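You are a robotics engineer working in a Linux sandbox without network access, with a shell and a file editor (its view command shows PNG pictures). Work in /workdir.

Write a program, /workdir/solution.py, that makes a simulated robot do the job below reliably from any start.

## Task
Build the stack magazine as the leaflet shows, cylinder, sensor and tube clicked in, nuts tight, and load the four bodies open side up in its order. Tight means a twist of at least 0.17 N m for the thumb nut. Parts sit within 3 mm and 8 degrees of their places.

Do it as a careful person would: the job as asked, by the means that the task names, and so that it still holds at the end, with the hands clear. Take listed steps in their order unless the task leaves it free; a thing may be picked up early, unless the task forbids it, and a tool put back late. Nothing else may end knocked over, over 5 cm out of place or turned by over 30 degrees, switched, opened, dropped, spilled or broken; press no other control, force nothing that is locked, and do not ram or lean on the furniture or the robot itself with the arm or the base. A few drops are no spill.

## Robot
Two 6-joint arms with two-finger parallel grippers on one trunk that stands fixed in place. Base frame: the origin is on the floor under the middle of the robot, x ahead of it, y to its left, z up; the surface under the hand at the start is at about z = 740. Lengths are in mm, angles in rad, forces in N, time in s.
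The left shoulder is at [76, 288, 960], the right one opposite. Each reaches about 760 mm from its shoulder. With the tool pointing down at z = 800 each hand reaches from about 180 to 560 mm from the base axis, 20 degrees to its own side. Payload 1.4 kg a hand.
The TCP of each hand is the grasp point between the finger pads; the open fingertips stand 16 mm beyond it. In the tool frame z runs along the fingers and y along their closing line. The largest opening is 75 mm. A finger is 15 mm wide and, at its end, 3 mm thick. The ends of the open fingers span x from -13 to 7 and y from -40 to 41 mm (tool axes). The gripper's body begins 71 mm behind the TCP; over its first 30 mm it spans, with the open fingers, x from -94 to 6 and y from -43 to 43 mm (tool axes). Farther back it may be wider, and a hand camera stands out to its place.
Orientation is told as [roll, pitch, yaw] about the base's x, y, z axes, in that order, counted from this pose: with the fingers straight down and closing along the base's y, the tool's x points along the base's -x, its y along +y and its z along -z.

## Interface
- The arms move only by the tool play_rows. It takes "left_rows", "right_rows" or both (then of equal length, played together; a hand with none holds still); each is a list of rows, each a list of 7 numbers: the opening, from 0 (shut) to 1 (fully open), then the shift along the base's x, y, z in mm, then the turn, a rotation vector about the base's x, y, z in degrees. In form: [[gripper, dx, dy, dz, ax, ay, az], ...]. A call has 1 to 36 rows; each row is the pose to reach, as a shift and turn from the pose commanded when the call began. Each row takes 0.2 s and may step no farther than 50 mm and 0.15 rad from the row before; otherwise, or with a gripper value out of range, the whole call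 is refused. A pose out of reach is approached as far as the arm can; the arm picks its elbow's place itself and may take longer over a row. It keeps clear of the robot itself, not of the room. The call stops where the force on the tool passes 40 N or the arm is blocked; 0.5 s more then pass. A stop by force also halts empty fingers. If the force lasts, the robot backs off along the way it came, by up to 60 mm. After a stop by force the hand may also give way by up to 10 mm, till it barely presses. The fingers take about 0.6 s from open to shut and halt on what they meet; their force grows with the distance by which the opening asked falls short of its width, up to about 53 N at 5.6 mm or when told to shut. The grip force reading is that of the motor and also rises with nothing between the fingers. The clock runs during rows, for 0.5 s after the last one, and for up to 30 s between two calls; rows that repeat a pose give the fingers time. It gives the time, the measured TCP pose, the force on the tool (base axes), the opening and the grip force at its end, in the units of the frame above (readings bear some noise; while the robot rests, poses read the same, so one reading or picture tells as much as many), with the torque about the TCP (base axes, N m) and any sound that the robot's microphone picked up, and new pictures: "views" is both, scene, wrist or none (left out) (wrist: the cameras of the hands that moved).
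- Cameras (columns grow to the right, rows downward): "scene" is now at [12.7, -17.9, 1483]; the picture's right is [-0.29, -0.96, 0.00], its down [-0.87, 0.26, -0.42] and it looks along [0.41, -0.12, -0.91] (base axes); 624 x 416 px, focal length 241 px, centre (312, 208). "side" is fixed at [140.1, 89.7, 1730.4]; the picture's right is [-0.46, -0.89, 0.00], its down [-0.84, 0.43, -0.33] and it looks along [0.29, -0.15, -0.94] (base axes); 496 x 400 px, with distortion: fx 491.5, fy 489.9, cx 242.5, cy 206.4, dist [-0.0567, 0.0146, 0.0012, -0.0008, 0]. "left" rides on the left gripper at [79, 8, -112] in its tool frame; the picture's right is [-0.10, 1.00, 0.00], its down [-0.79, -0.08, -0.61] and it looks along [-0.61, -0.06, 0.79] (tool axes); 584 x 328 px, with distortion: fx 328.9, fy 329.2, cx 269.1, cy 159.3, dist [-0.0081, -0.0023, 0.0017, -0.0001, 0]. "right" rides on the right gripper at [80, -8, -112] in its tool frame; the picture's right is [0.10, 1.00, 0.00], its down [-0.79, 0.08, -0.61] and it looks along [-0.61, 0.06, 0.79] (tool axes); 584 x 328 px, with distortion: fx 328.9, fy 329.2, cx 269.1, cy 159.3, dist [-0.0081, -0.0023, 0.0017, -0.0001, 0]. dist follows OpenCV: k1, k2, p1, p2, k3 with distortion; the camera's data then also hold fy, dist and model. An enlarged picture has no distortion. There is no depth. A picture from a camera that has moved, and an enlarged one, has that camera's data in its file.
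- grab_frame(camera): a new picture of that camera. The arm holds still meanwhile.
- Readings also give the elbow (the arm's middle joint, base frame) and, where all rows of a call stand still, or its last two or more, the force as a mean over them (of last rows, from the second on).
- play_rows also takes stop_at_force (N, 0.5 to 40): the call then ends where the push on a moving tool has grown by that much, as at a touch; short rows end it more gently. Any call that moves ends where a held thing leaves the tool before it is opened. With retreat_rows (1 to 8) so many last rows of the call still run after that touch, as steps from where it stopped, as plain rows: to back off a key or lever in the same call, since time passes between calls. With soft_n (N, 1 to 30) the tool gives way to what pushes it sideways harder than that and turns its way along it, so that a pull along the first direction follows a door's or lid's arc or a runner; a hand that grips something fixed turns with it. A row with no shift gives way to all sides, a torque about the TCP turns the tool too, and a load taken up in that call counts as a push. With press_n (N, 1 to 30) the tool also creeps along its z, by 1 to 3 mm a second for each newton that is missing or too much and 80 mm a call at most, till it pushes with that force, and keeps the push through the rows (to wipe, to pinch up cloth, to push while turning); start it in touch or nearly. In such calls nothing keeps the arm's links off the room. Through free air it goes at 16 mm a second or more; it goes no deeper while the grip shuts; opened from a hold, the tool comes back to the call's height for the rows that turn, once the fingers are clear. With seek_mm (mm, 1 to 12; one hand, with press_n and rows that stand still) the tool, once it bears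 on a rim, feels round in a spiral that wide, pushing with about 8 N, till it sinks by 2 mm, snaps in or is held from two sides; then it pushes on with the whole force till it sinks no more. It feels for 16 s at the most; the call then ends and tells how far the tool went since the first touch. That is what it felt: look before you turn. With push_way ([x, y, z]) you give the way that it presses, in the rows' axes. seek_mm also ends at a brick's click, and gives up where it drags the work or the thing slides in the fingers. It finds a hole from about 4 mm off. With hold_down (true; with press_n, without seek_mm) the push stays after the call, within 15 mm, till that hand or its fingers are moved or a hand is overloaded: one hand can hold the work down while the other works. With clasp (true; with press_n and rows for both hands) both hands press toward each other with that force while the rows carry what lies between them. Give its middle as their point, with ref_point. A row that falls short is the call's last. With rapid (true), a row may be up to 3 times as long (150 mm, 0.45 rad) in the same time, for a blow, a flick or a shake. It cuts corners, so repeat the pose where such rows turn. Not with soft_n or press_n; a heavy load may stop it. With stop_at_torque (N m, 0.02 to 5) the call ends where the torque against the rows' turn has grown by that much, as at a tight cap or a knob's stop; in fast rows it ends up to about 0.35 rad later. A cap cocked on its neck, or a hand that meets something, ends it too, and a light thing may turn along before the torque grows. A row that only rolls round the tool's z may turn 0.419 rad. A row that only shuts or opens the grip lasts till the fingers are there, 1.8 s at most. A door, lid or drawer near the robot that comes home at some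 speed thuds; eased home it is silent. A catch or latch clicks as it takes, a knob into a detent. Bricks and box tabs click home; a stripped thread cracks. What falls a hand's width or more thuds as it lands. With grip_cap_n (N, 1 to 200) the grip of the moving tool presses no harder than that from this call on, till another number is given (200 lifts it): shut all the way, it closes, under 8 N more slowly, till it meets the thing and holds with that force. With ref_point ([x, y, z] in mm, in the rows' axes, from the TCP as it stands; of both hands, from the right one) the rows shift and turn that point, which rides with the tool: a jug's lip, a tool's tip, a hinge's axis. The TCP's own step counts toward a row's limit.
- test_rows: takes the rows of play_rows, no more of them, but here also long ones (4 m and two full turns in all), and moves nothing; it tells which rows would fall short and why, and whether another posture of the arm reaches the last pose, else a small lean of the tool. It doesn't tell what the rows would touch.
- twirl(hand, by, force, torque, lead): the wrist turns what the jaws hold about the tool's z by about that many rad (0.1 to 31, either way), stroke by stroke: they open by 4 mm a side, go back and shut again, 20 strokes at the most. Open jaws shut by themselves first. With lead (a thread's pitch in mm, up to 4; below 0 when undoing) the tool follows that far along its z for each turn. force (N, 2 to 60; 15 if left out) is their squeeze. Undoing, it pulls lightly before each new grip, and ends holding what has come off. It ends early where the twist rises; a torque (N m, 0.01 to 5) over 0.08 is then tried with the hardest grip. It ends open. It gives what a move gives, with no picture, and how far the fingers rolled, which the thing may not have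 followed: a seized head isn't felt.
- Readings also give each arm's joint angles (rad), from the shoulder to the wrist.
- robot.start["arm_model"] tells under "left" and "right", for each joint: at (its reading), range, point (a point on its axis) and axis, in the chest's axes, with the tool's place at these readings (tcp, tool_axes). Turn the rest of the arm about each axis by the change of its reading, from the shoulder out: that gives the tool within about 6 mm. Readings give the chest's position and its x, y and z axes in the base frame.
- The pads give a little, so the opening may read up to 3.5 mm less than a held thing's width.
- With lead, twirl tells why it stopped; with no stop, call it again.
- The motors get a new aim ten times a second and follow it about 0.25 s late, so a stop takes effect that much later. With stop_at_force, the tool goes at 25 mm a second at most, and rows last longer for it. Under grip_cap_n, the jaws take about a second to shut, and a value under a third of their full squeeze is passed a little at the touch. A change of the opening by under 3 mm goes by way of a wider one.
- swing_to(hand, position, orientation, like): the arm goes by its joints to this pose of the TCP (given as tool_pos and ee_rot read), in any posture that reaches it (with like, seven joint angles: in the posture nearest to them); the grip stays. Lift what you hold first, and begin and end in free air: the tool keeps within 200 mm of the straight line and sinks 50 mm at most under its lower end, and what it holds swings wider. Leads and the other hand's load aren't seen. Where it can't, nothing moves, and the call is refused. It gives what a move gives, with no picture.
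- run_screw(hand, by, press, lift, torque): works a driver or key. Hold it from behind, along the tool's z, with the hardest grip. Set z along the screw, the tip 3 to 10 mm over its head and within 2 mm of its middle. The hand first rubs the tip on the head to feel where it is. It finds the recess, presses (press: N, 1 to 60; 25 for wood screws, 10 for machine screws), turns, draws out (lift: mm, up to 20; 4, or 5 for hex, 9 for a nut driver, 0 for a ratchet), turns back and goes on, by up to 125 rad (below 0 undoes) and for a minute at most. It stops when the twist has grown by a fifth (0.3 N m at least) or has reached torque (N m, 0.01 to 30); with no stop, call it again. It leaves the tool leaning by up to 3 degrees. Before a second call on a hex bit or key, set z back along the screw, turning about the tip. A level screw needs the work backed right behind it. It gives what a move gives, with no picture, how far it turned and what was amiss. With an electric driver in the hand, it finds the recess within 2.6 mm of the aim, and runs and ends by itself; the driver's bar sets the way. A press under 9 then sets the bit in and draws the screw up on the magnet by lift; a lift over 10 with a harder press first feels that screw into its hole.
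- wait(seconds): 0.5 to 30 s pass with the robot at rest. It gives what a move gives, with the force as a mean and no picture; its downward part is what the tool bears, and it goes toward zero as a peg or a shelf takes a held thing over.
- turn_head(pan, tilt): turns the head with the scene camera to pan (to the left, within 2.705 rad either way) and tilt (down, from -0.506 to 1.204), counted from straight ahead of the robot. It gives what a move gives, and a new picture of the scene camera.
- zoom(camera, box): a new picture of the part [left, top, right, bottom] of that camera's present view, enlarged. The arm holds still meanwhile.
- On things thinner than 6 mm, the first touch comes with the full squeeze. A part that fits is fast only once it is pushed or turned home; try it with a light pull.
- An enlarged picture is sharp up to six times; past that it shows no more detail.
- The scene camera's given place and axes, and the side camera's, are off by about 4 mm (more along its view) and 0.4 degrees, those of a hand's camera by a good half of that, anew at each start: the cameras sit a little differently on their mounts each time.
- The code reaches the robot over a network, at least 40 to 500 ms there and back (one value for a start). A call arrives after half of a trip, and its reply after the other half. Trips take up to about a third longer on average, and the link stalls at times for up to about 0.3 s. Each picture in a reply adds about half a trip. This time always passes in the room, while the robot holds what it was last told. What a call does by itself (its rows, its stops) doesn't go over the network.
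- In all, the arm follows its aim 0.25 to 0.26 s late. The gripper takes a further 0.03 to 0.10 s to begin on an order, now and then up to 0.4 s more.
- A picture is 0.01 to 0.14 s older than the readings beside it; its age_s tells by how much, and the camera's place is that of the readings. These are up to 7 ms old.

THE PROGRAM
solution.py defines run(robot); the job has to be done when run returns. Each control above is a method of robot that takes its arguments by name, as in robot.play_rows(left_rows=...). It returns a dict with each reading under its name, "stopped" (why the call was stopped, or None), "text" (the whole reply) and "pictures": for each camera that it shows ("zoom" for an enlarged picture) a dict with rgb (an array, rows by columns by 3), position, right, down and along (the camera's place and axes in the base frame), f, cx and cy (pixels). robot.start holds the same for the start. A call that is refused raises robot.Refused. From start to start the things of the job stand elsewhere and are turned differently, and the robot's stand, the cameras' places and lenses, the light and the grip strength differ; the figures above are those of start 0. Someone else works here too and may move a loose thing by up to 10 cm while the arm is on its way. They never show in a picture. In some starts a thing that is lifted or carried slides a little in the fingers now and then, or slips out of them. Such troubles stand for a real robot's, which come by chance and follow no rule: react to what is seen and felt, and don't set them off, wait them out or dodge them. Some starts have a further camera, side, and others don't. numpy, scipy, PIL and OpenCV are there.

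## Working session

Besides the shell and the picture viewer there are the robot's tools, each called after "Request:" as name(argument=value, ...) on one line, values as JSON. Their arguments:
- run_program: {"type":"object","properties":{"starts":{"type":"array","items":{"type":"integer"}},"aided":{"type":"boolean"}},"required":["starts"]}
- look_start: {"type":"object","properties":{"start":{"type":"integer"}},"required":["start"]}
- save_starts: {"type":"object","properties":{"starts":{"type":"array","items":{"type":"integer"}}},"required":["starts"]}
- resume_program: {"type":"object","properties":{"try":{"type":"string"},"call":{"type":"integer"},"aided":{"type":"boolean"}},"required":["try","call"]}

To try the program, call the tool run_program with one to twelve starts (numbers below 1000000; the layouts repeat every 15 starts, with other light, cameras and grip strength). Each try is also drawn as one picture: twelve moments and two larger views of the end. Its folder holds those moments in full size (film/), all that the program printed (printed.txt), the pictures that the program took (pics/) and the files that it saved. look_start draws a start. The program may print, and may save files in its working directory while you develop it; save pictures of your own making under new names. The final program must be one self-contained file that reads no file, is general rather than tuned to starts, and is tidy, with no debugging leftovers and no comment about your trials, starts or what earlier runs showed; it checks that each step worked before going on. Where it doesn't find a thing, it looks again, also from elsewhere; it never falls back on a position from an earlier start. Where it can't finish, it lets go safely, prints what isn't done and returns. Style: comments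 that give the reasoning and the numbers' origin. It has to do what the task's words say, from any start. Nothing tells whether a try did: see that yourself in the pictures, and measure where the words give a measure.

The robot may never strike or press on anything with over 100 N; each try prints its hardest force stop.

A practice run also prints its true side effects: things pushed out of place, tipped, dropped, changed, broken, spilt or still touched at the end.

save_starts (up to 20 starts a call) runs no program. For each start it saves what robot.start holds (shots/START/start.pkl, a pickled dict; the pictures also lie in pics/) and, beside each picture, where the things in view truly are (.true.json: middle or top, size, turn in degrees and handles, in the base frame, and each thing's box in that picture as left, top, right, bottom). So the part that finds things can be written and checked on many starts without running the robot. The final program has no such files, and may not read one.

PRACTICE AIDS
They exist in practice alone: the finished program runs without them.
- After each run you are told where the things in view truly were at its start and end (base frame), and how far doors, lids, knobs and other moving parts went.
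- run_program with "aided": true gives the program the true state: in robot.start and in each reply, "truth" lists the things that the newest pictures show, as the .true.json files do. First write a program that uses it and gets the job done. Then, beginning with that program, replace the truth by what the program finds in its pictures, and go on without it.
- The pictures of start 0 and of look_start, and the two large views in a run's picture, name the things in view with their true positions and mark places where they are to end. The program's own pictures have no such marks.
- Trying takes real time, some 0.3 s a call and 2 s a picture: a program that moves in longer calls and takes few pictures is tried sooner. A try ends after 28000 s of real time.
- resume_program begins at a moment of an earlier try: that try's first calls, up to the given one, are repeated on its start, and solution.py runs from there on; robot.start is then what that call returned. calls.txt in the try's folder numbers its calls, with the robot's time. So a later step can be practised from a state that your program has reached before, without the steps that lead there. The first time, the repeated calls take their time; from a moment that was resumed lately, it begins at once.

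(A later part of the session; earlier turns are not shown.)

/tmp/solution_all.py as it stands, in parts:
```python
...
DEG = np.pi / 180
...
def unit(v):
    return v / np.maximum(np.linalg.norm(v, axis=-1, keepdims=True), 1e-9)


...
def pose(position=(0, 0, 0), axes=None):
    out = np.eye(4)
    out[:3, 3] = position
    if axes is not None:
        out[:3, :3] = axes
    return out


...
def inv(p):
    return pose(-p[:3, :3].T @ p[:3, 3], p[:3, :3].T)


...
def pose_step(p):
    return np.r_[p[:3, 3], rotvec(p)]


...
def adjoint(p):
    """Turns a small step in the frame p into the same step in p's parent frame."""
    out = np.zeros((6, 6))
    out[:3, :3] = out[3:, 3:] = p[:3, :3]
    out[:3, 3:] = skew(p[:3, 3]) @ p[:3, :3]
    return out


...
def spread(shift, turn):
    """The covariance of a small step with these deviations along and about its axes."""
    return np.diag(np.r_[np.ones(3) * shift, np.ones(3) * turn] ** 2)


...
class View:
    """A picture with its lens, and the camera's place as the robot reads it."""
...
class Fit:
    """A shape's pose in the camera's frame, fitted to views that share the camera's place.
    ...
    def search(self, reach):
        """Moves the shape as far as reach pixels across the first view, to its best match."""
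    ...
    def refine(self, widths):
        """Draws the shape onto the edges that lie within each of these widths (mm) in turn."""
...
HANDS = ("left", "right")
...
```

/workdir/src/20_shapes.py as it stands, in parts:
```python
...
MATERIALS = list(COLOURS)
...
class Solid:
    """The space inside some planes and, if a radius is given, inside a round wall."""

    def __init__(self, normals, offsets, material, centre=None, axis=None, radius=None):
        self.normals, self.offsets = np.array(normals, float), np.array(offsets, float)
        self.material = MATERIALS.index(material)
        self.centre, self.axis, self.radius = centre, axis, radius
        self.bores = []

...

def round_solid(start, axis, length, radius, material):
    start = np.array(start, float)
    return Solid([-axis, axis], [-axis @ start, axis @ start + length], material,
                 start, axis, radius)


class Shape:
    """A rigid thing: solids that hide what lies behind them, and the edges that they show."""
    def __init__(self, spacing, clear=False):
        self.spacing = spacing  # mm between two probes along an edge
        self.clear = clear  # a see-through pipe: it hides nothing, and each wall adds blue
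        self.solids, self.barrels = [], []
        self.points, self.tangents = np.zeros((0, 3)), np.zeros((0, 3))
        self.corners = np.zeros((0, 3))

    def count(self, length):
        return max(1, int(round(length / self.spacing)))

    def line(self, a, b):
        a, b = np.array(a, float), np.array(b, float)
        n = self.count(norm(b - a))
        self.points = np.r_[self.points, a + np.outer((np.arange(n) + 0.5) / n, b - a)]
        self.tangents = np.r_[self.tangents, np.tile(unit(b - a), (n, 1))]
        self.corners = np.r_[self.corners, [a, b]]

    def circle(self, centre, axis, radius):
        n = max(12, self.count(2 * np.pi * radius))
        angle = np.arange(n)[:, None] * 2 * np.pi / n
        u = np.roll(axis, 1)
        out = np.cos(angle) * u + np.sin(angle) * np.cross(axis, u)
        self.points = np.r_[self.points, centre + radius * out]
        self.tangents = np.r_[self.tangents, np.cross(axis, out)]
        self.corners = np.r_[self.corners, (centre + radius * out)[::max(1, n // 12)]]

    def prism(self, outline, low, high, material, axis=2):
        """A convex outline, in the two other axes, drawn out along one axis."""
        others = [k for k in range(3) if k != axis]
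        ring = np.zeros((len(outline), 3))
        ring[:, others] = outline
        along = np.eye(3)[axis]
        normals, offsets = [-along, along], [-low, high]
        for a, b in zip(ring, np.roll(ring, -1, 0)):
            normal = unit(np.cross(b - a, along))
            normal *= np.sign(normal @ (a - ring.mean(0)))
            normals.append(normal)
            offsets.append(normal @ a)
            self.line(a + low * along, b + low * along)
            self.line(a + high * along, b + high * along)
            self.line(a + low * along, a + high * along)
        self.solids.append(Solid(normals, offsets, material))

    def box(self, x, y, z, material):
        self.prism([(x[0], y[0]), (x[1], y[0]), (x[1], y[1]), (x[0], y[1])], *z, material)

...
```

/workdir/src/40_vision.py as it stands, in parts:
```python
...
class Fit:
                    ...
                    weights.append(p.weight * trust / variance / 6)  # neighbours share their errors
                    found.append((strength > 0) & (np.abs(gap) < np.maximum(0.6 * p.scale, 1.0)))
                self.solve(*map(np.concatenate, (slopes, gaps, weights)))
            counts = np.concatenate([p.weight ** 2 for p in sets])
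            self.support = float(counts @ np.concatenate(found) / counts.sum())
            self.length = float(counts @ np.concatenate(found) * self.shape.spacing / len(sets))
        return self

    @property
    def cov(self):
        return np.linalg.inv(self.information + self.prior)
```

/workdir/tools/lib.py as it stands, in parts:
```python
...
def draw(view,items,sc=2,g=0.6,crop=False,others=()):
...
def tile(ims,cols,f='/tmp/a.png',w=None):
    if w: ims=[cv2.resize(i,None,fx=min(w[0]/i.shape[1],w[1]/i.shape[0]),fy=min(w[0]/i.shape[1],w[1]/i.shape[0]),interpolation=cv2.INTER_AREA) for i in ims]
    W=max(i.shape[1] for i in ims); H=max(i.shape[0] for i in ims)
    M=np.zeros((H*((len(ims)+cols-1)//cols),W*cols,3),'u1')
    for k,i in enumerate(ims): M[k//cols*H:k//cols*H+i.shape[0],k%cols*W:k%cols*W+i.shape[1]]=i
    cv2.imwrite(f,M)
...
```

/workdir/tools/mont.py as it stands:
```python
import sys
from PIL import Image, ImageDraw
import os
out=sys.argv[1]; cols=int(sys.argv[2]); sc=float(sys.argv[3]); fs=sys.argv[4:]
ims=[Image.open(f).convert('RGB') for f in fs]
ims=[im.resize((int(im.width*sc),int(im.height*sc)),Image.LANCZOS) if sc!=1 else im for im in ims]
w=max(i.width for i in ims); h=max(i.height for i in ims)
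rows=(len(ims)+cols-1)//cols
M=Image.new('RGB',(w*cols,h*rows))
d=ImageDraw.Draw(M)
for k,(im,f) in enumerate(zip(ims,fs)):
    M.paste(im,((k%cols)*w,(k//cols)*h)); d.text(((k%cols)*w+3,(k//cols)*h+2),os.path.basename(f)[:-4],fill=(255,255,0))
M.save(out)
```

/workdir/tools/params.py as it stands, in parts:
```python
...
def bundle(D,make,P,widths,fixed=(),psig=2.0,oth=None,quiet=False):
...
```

View /tmp/a.png

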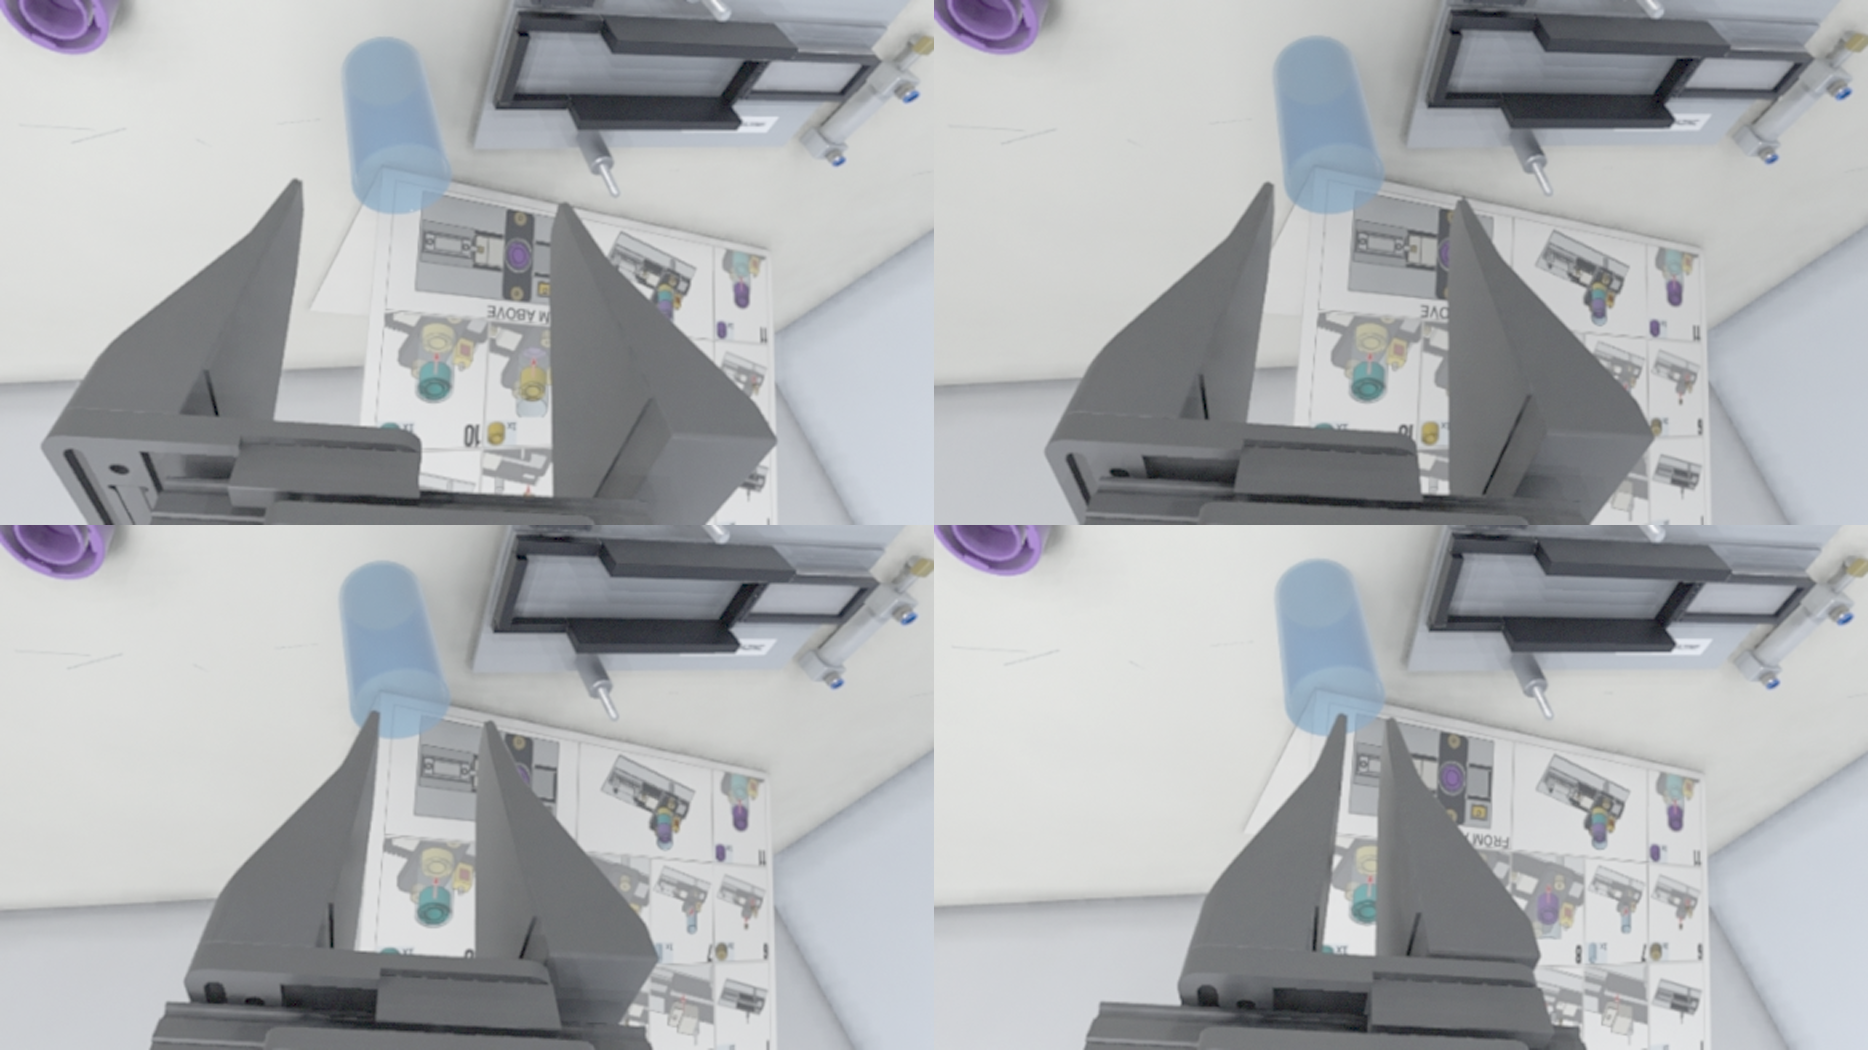

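```bash
cd /workdir; export OMP_NUM_THREADS=1; python3 - <<'E'
s=open('src/20_shapes.py').read()
old=s[s.index("    def prism(self"):s.index("    def box(self")]
new='''    def loft(self, lower, upper, material):
        """The convex solid between two outlines with matching corners."""
        middle = (lower.mean(0) + upper.mean(0)) / 2
        faces = [lower[:3], upper[:3], *zip(lower, upper, np.roll(lower, -1, 0))]
        normals = [unit(np.cross(b - a, c - a)) for a, b, c in faces]
        normals = [n * np.sign(n @ (face[0] - middle)) for n, face in zip(normals, faces)]
        self.solids.append(Solid(normals, [n @ face[0] for n, face in zip(normals, faces)], material))
        for k in range(len(lower)):
            self.line(lower[k - 1], lower[k])
            self.line(upper[k - 1], upper[k])
            self.line(lower[k], upper[k])
        self.solids[-1].corners = np.r_[lower, upper]

    def prism(self, outline, low, high, material, axis=2):
        """A convex outline, in the two other axes, drawn out along one axis."""
        outline = np.array(outline, float)
        self.loft(np.insert(outline, axis, low, 1), np.insert(outline, axis, high, 1), material)

'''
open('src/20_shapes.py','w').write(s.replace(old,new))
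E
cat > /tmp/f.py <<'E'
exec(open('/workdir/tools/lib.py').read()); exec(open('/workdir/tools/params.py').read())
def fingers(p,w=75):
    s=Shape(1.5)
    secs=[(p['z0'],p['x0'],p['t0']),(p['z1'],p['x1'],p['t1']),(p['z2'],p['x2'],p['t2']),(p['z3'],p['x3'],p['t3']),(-52,p['x4'],p['t4'])]
    for k in (-1,1):
        r=[np.array([(p['X'],k*(w/2+p['g']),z),(x,k*(w/2+p['g']),z),(x,k*(w/2+t),z),(p['X'],k*(w/2+t),z)]) for z,x,t in secs]
        for a,b in zip(r,r[1:]): s.loft(a,b,'finger')
    return s
F=dict(X=7,g=0,z0=16,x0=-9,t0=2.5,z1=11,x1=-15,t1=4,z2=-5,x2=-28,t2=8.5,z3=-42,x3=-60,t3=25,x4=-75,t4=28)
PAL=Shape(5); PAL.box((-104,10),(-70,70),(-85,-50),'finger')
D=[]
for n in range(15):
    s=pickle.load(open(f'shots/{n}/start.pkl','rb'))
    for h in HANDS:
        v=View(s['pictures'][h]); T=pose(s['arm_model'][h]['tcp']+np.array([0,0,960.]),np.array(s['arm_model'][h]['tool_axes']).T)
        d=dict(views=[v],truth=T,mount=inv(T)@v.pose,hand=h,n=n)
        g=inv(d['mount']); A=adjoint(d['mount']); d['cov']=A@spread([2.2,2.2,2.8],0.25*DEG)@A.T
        f=Fit([v],fingers(F),g,d['cov'],lambda p:[(PAL,p)]).search(20).refine([2,1]); d['place']=f.place; D.append(d)
P=bundle(D,fingers,F,[1.5,1,1,.6,.6,.4,.4,.3,.3],fixed=('g',),psig=4,oth=lambda d:[(PAL,d['place'])])
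E=np.array([pose_step(inv(d['mount'])@inv(d['place'])) for d in D]); E[:,3:]/=DEG
for d,e in zip(D,E): print(d['n'],d['hand'],e,round(d['support'],2),d['mount'][:3,3])
print(E[::2].mean(0),E[1::2].mean(0),E.std(0))
tile([draw(d['views'][0],[(fingers(P),d['place'])],sc=2,g=.45,others=[(PAL,d['place'])]) for d in D[6:10]],2)
E
python3 /tmp/f.py
```

```text
1.5 support 0.574 24 max step x3 7.69
1 support 0.754 27 max step t4 4.2
1 support 0.911 30 max step x0 1.72
0.6 support 0.932 30 max step z3 1.34
0.6 support 0.931 30 max step x3 0.64
0.4 support 0.932 30 max step x3 0.43
0.4 support 0.932 30 max step z1 0.19
0.3 support 0.931 30 max step z1 0.18
0.3 support 0.932 30 max step z1 0.19
X=5.90(+-0.4), z0=15.43(+-0.5), x0=-4.69(+-0.5), t0=2.72, z1=6.70(+-0.5), x1=-13.47(+-0.5), t1=4.35, z2=-10.76(+-0.5), x2=-25.55(+-0.5), t2=7.36, z3=-47.51(+-3.2), x3=-54.81(+-3.1), t3=22.69(+-1.3), x4=-75.00(+-4.0), t4=28.00(+-4.0)
0 left [ 0.29 -0.63 -2.14  0.08  0.01  0.04] 0.94 [  79.66    8.23 -111.59]
0 right [-0.97  1.89  1.69  0.09  0.    0.06] 1.0 [  79.56   -8.16 -112.12]
1 left [ 1.72 -3.22  0.59  0.02  0.01 -0.04] 0.86 [  79.32    7.79 -111.65]
1 right [-0.75  2.02  3.4  -0.11 -0.04 -0.05] 0.85 [  79.64   -7.83 -111.97]
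2 left [ 0.04  1.32  1.22 -0.03 -0.04 -0.1 ] 0.73 [  79.57    7.96 -111.66]
2 right [-1.82 -3.83  0.2   0.1  -0.05  0.01] 0.93 [  79.33   -8.   -112.2 ]
3 left [ 1.04 -0.22  0.65 -0.08  0.01 -0.09] 0.98 [  79.75    8.02 -111.43]
3 right [ 3.74 -0.29  0.9  -0.02  0.18  0.13] 0.91 [  79.25   -7.74 -112.16]
4 left [ 0.14 -3.4   5.01  0.11 -0.08 -0.2 ] 0.99 [  79.33    7.9  -111.51]
4 right [ 1.03 -0.56  4.01  0.01  0.02 -0.05] 0.86 [  79.48   -7.87 -112.15]
5 left [-0.34 -0.29  1.48 -0.04  0.04  0.14] 0.96 [  79.23    8.05 -111.4 ]
5 right [ 0.65  0.83 -1.53  0.08  0.04  0.03] 0.95 [  79.78   -8.1  -112.04]
6 left [ 0.99 -0.28  2.11  0.    0.   -0.06] 0.98 [  79.82    7.34 -111.38]
6 right [-0.34  0.91  1.46  0.    0.03  0.01] 0.91 [  79.37   -7.6  -112.15]
7 left [-0.35  0.71  0.77 -0.01 -0.05 -0.11] 0.98 [  79.18    7.64 -111.55]
7 right [ 3.11 -0.34  3.53 -0.06  0.13  0.02] 0.87 [  79.9    -7.79 -112.  ]
8 left [-1.78 -0.43 -4.48  0.01 -0.02  0.11] 0.98 [  79.41    8.24 -111.5 ]
8 right [ 0.81 -0.34 -0.64 -0.04  0.12  0.19] 0.97 [  79.55   -8.26 -112.05]
9 left [-3.14  3.59 -3.04 -0.19 -0.15 -0.13] 1.0 [  80.05    7.66 -111.34]
9 right [-1.14  0.99  4.65 -0.03  0.04  0.15] 0.94 [  79.33   -7.76 -111.95]
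10 left [-0.43  1.74  0.95  0.03 -0.05 -0.07] 0.89 [  79.48    8.13 -111.61]
10 right [-0.04  0.03 -0.26  0.08 -0.04 -0.16] 0.97 [  79.62   -7.94 -112.13]
11 left [-0.15  1.43 -2.37 -0.1  -0.08 -0.14] 0.9 [  79.51    7.32 -111.71]
11 right [-1.91 -0.3  -1.42 -0.06  0.02  0.24] 0.88 [  79.45   -7.56 -112.27]
12 left [-0.96 -0.91 -0.3   0.01 -0.02  0.14] 0.99 [  79.23    7.69 -111.61]
12 right [ 1.19 -1.94  2.89 -0.    0.09  0.09] 0.87 [  79.75   -8.04 -112.32]
13 left [-0.7   0.41 -2.38 -0.05 -0.1  -0.12] 1.0 [  79.66    7.38 -111.47]
13 right [-1.17 -0.1  -1.77  0.06  0.01  0.09] 0.94 [  79.4    -7.57 -112.13]
14 left [ 1.63  2.89  0.5  -0.07  0.03 -0.07] 0.95 [  79.92    7.49 -111.78]
14 right [-0.22 -1.39 -5.32  0.    0.02 -0.03] 0.98 [  79.3    -7.55 -112.11]
[-0.13  0.18 -0.1  -0.02 -0.03 -0.05] [ 0.15 -0.16  0.79  0.01  0.04  0.05] [1.43 1.67 2.51 0.07 0.07 0.11]
```

View /tmp/a.png

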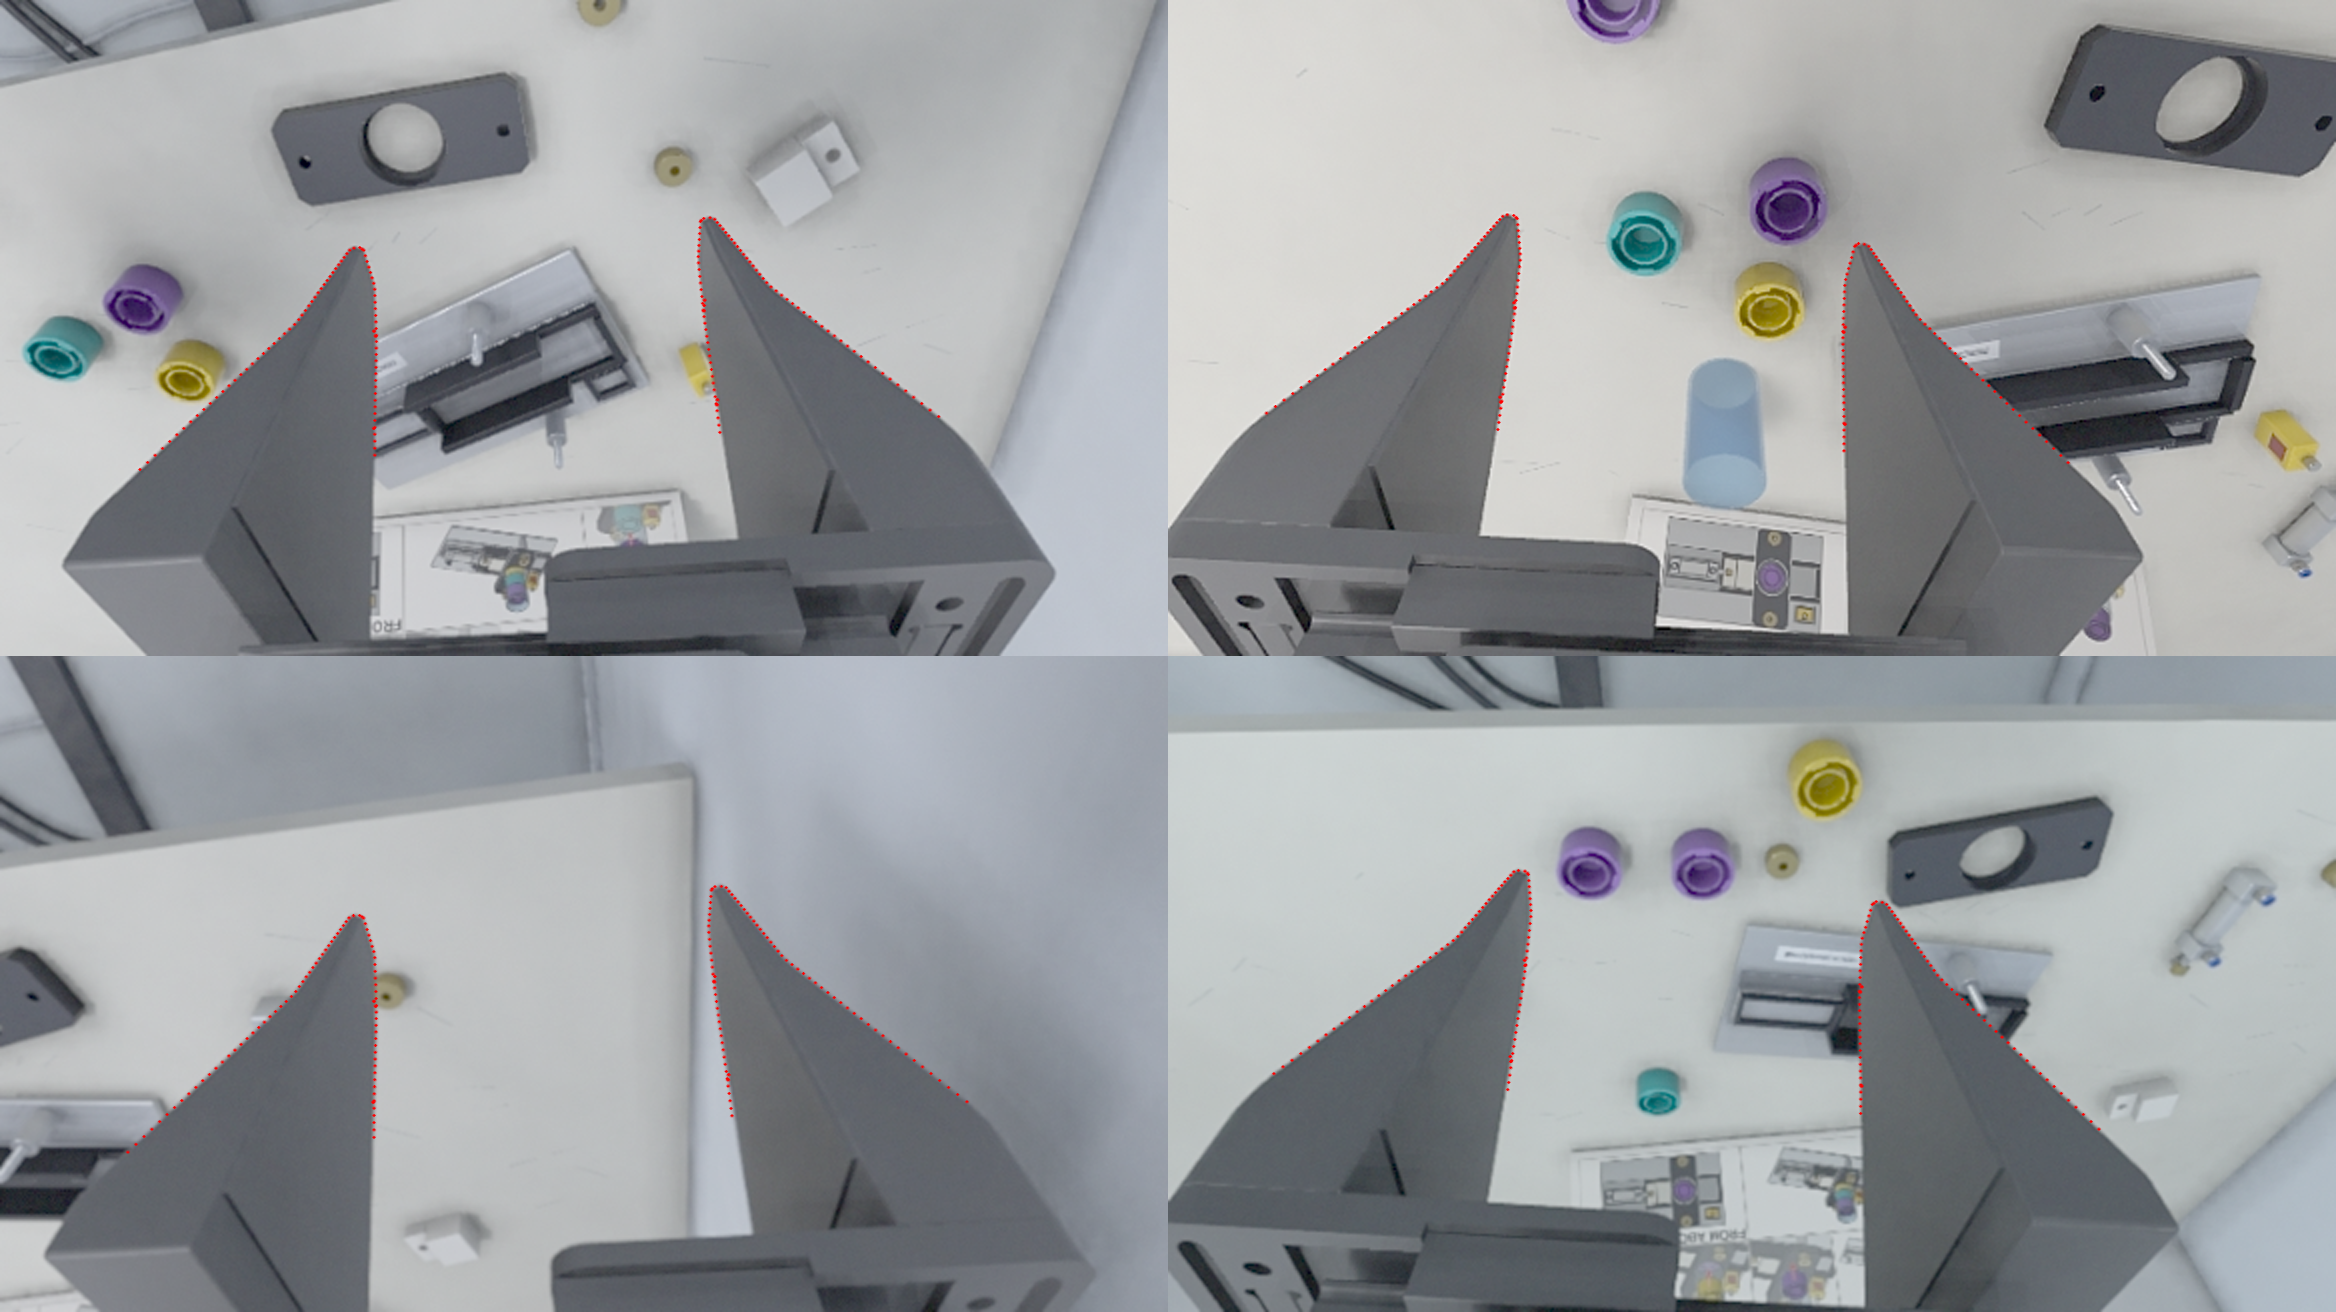

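```bash
cd /workdir; export OMP_NUM_THREADS=1; python3 - <<'E'
s=open('src/20_shapes.py').read()
s=s.replace('''    def __init__(self, normals, offsets, material, centre=None, axis=None, radius=None):
        self.normals, self.offsets = np.array(normals, float), np.array(offsets, float)
        self.material = MATERIALS.index(material)
''','''    def __init__(self, normals, offsets, material, corners, centre=None, axis=None, radius=None):
        self.normals, self.offsets = np.array(normals, float), np.array(offsets, float)
        self.material, self.corners = MATERIALS.index(material), corners
''')
s=s.replace('''def round_solid(start, axis, length, radius, material):
    start = np.array(start, float)
    return Solid([-axis, axis], [-axis @ start, axis @ start + length], material,
                 start, axis, radius)
''','''def spokes(axis, count):
    """Unit vectors, evenly spread round one of the three axes."""
    angle = np.arange(count)[:, None] * 2 * np.pi / count
    first = np.roll(axis, 1)
    return np.cos(angle) * first + np.sin(angle) * np.cross(axis, first)


def round_solid(start, axis, length, radius, material):
    start = np.array(start, float)
    rim = start + radius * spokes(axis, 16)
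    return Solid([-axis, axis], [-axis @ start, axis @ start + length], material,
                 np.r_[rim, rim + length * axis], start, axis, radius)
''')
s=s.replace('''        self.corners = np.zeros((0, 3))

''','''
    @property
    def corners(self):
        return np.concatenate([solid.corners for solid in self.solids])

''')
s=s.replace('''        self.corners = np.r_[self.corners, [a, b]]
''','')
s=s.replace('''        n = max(12, self.count(2 * np.pi * radius))
        angle = np.arange(n)[:, None] * 2 * np.pi / n
        u = np.roll(axis, 1)
        out = np.cos(angle) * u + np.sin(angle) * np.cross(axis, u)
''','''        out = spokes(axis, max(12, self.count(2 * np.pi * radius)))
''')
s=s.replace('''        self.corners = np.r_[self.corners, (centre + radius * out)[::max(1, n // 12)]]
''','')
s=s.replace('''        self.solids.append(Solid(normals, [n @ face[0] for n, face in zip(normals, faces)], material))
''','''        offsets = [n @ face[0] for n, face in zip(normals, faces)]
        self.solids.append(Solid(normals, offsets, material, np.r_[lower, upper]))
''')
s=s.replace('''        self.solids[-1].corners = np.r_[lower, upper]
''','')
open('src/20_shapes.py','w').write(s)
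E
sed -n 70,150p src/20_shapes.py; python3 - <<'E'
import pickle,numpy as np
s=pickle.load(open('/workdir/shots/0/start.pkl','rb'))
print({k:v for k,v in s.items() if k not in('pictures','text')})
print({k:{a:b for a,b in v.items() if a!='rgb'} for k,v in s['pictures'].items()})
E
```

```text
    """Unit vectors, evenly spread round one of the three axes."""
    angle = np.arange(count)[:, None] * 2 * np.pi / count
    first = np.roll(axis, 1)
    return np.cos(angle) * first + np.sin(angle) * np.cross(axis, first)


def round_solid(start, axis, length, radius, material):
    start = np.array(start, float)
    rim = start + radius * spokes(axis, 16)
    return Solid([-axis, axis], [-axis @ start, axis @ start + length], material,
                 np.r_[rim, rim + length * axis], start, axis, radius)


class Shape:
    """A rigid thing: solids that hide what lies behind them, and the edges that they show."""

    def __init__(self, spacing, clear=False):
        self.spacing = spacing  # mm between two probes along an edge
        self.clear = clear  # a see-through pipe: it hides nothing, and each wall adds blue
        self.solids, self.barrels = [], []
        self.points, self.tangents = np.zeros((0, 3)), np.zeros((0, 3))

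    @property
    def corners(self):
        return np.concatenate([solid.corners for solid in self.solids])

    def count(self, length):
        return max(1, int(round(length / self.spacing)))

    def line(self, a, b):
        a, b = np.array(a, float), np.array(b, float)
        n = self.count(norm(b - a))
        self.points = np.r_[self.points, a + np.outer((np.arange(n) + 0.5) / n, b - a)]
        self.tangents = np.r_[self.tangents, np.tile(unit(b - a), (n, 1))]

    def circle(self, centre, axis, radius):
        out = spokes(axis, max(12, self.count(2 * np.pi * radius)))
        self.points = np.r_[self.points, centre + radius * out]
        self.tangents = np.r_[self.tangents, np.cross(axis, out)]

    def loft(self, lower, upper, material):
        """The convex solid between two outlines with matching corners."""
        middle = (lower.mean(0) + upper.mean(0)) / 2
        faces = [lower[:3], upper[:3], *zip(lower, upper, np.roll(lower, -1, 0))]
        normals = [unit(np.cross(b - a, c - a)) for a, b, c in faces]
        normals = [n * np.sign(n @ (face[0] - middle)) for n, face in zip(normals, faces)]
        offsets = [n @ face[0] for n, face in zip(normals, faces)]
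        self.solids.append(Solid(normals, offsets, material, np.r_[lower, upper]))
        for k in range(len(lower)):
            self.line(lower[k - 1], lower[k])
            self.line(upper[k - 1], upper[k])
            self.line(lower[k], upper[k])

    def prism(self, outline, low, high, material, axis=2):
        """A convex outline, in the two other axes, drawn out along one axis."""
        outline = np.array(outline, float)
        self.loft(np.insert(outline, axis, low, 1), np.insert(outline, axis, high, 1), material)

    def box(self, x, y, z, material):
        self.prism([(x[0], y[0]), (x[1], y[0]), (x[1], y[1]), (x[0], y[1])], *z, material)

    def rod(self, start, length, radius, material, axis=EZ):
        solid = round_solid(start, axis, length, radius, material)
        self.solids.append(solid)
        self.barrels.append((solid.centre, axis, length, radius, self.count(length)))
        self.circle(solid.centre, axis, radius)
        self.circle(solid.centre + length * axis, axis, radius)

    def bore(self, start, length, radius, material):
        """An upright hole in the solid that was added last."""
        hole = round_solid(np.subtract(start, 0.01 * EZ), EZ, length + 0.02, radius, material)
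        self.solids[-1].bores.append(hole)
        self.circle(np.array(start, float), EZ, radius)
        self.circle(start + length * EZ, EZ, radius)

    def edges(self, eye):
        """Points and tangents of all edges, with the outlines of round walls as seen from eye."""
        points, tangents = [self.points], [self.tangents]
        for start, axis, length, radius, n in self.barrels:
            out = eye - start - axis * ((eye - start) @ axis)
            cos = min(radius / max(norm(out), 1e-6), 1.0)
{'stopped': None, 't': 0.0, 'left_tool_pos': [325.5, 78.6, 960.3], 'left_ee_rot': [0.002, -0.005, -0.002], 'left_wrist_force': [-0.6, 1.1, 0.8], 'left_moment': [0.02, 0.0, -0.01], 'left_gripper_width': 75.2, 'left_gripper_force': 0.1, 'left_joint angles': [0.623, 0.419, 0.0, 1.393, 1.326, 1.574, 0.621], 'left_elbow': [166.9, 227.0, 1201.1], 'right_tool_pos': [358.1, -306.6, 960.5], 'right_ee_rot': [0.003, -0.005, 0.004], 'right_wrist_force': [0.0, 0.8, 0.3], 'right_moment': [-0.01, 0.0, 0.0], 'right_gripper_width': 74.9, 'right_gripper_force': 0.0, 'right_joint angles': [-0.021, 0.265, 0.0, 1.602, 1.269, 1.567, -0.024], 'right_elbow': [149.1, -302.9, 1213.9], 'chest position': [-0.0, 0.1, 960.0], 'chest axes': [[1.0, -0.0002, 0.0], [0.0002, 1.0, 0.0], [0.0, 0.0, 1.0]], 'head pan, tilt': [-0.297, 1.133], 'arm_model': {'left': {'at': [0.62273, 0.41888, 0.0, 1.3933, 1.32575, 1.57446, 0.62064], 'range': [[-2.58309, 3.01942], [-1.53589, 2.05949], [0.0, 0.0], [0.03491, 3.05433], [-1.53589, 1.53589], [0.03491, 3.10669], [-2.05949, 2.05949]], 'point': [[60.0, 300.0, -40.9], [76.2, 288.3, 0.0], [76.2, 288.3, 0.0], [163.5, 225.7, 241.2], [368.3, 78.5, 240.8], [400.6, 55.4, 167.0], [368.7, 78.4, 131.5]], 'axis': [[0.0, 0.0, -1.0], [0.5833, 0.8122, 0.0], [0.0, 0.0, 0.0], [0.5833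, 0.8122, 0.0], [0.5833, 0.8122, 0.0], [0.8122, -0.5833, 0.0035], [-0.005, -0.0009, 1.0]], 'slides': [False, False, False, False, False, False, False], 'tcp': [325.4, 78.6, 0.3], 'tool_axes': [[-1.0, 0.0021, -0.005], [0.0021, 1.0, 0.0009], [0.005, 0.0009, -1.0]]}, 'right': {'at': [-0.02094, 0.26477, 0.0, 1.60134, 1.26955, 1.56643, -0.02426], 'range': [[-2.58309, 3.01942], [-1.53589, 2.05949], [0.0, 0.0], [0.03491, 3.05433], [-1.53589, 1.53589], [0.03491, 3.10669], [-2.05949, 2.05949]], 'point': [[60.0, -300.0, -40.9], [80.0, -300.4, 0.0], [80.0, -300.4, 0.0], [149.1, -301.8, 254.8], [400.9, -307.1, 240.9], [440.8, -308.0, 167.1], [401.5, -307.0, 131.6]], 'axis': [[0.0, 0.0, 1.0], [0.0209, 0.9998, 0.0], [0.0, 0.0, 0.0], [0.0209, 0.9998, 0.0], [0.0209, 0.9998, 0.0], [-0.9998, 0.0209, -0.0059], [0.006, 0.0042, -1.0]], 'slides': [False, False, False, False, False, False, False], 'tcp': [358.3, -306.6, 0.3], 'tool_axes': [[-1.0, -0.0034, -0.006], [-0.0034, 1.0, 0.0042], [0.006, 0.0042, -1.0]]}}}
{'scene': {'position': array([  12.7,  -17.9, 1483. ]), 'right': array([-0.2922, -0.9564,  0.    ]), 'down': array([-0.8657,  0.2645, -0.425 ]), 'along': array([ 0.4064, -0.1242, -0.9052]), 'f': 241.0, 'cx': 312.0, 'cy': 208.0, 'age_s': 0.137}, 'right': {'position': array([ 278.1, -315.5, 1071.9]), 'right': array([-0.1011,  0.9949,  0.0037]), 'down': array([0.7822, 0.0772, 0.6183]), 'along': array([ 0.6148,  0.0653, -0.786 ]), 'f': 328.9, 'cx': 269.1, 'cy': 159.3, 'fy': 329.2, 'dist': array([-0.0081, -0.0023,  0.0017, -0.0001,  0.    ]), 'model': 'radial', 'age_s': 0.131}, 'left': {'position': array([ 245.2,   86.9, 1071.5]), 'right': array([0.0993, 0.9951, 0.0016]), 'down': array([ 0.7829, -0.0791,  0.6171]), 'along': array([ 0.6142, -0.06  , -0.7869]), 'f': 328.9, 'cx': 269.1, 'cy':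 159.3, 'fy': 329.2, 'dist': array([-0.0081, -0.0023,  0.0017, -0.0001,  0.    ]), 'model': 'radial', 'age_s': 0.131}, 'side': {'position': array([ 140.1,   89.7, 1730.4]), 'right': array([-0.4597, -0.8881,  0.    ]), 'down': array([-0.8392,  0.4345, -0.3271]), 'along': array([ 0.2905, -0.1504, -0.945 ]), 'f': 491.5, 'cx': 242.5, 'cy': 206.4, 'fy': 489.9, 'dist': array([-0.0567,  0.0146,  0.0012, -0.0008,  0.    ]), 'model': 'radial', 'age_s': 0.131}}
```

```bash
cd /workdir; ls runs/003_start9/pics/*zoom.png | wc -l; python3 tools/mont.py /tmp/a.png 3 1 runs/003_start9/pics/00[4-9]_zoom.png runs/003_start9/pics/01[0-2]_zoom.png
```

```text
19
```

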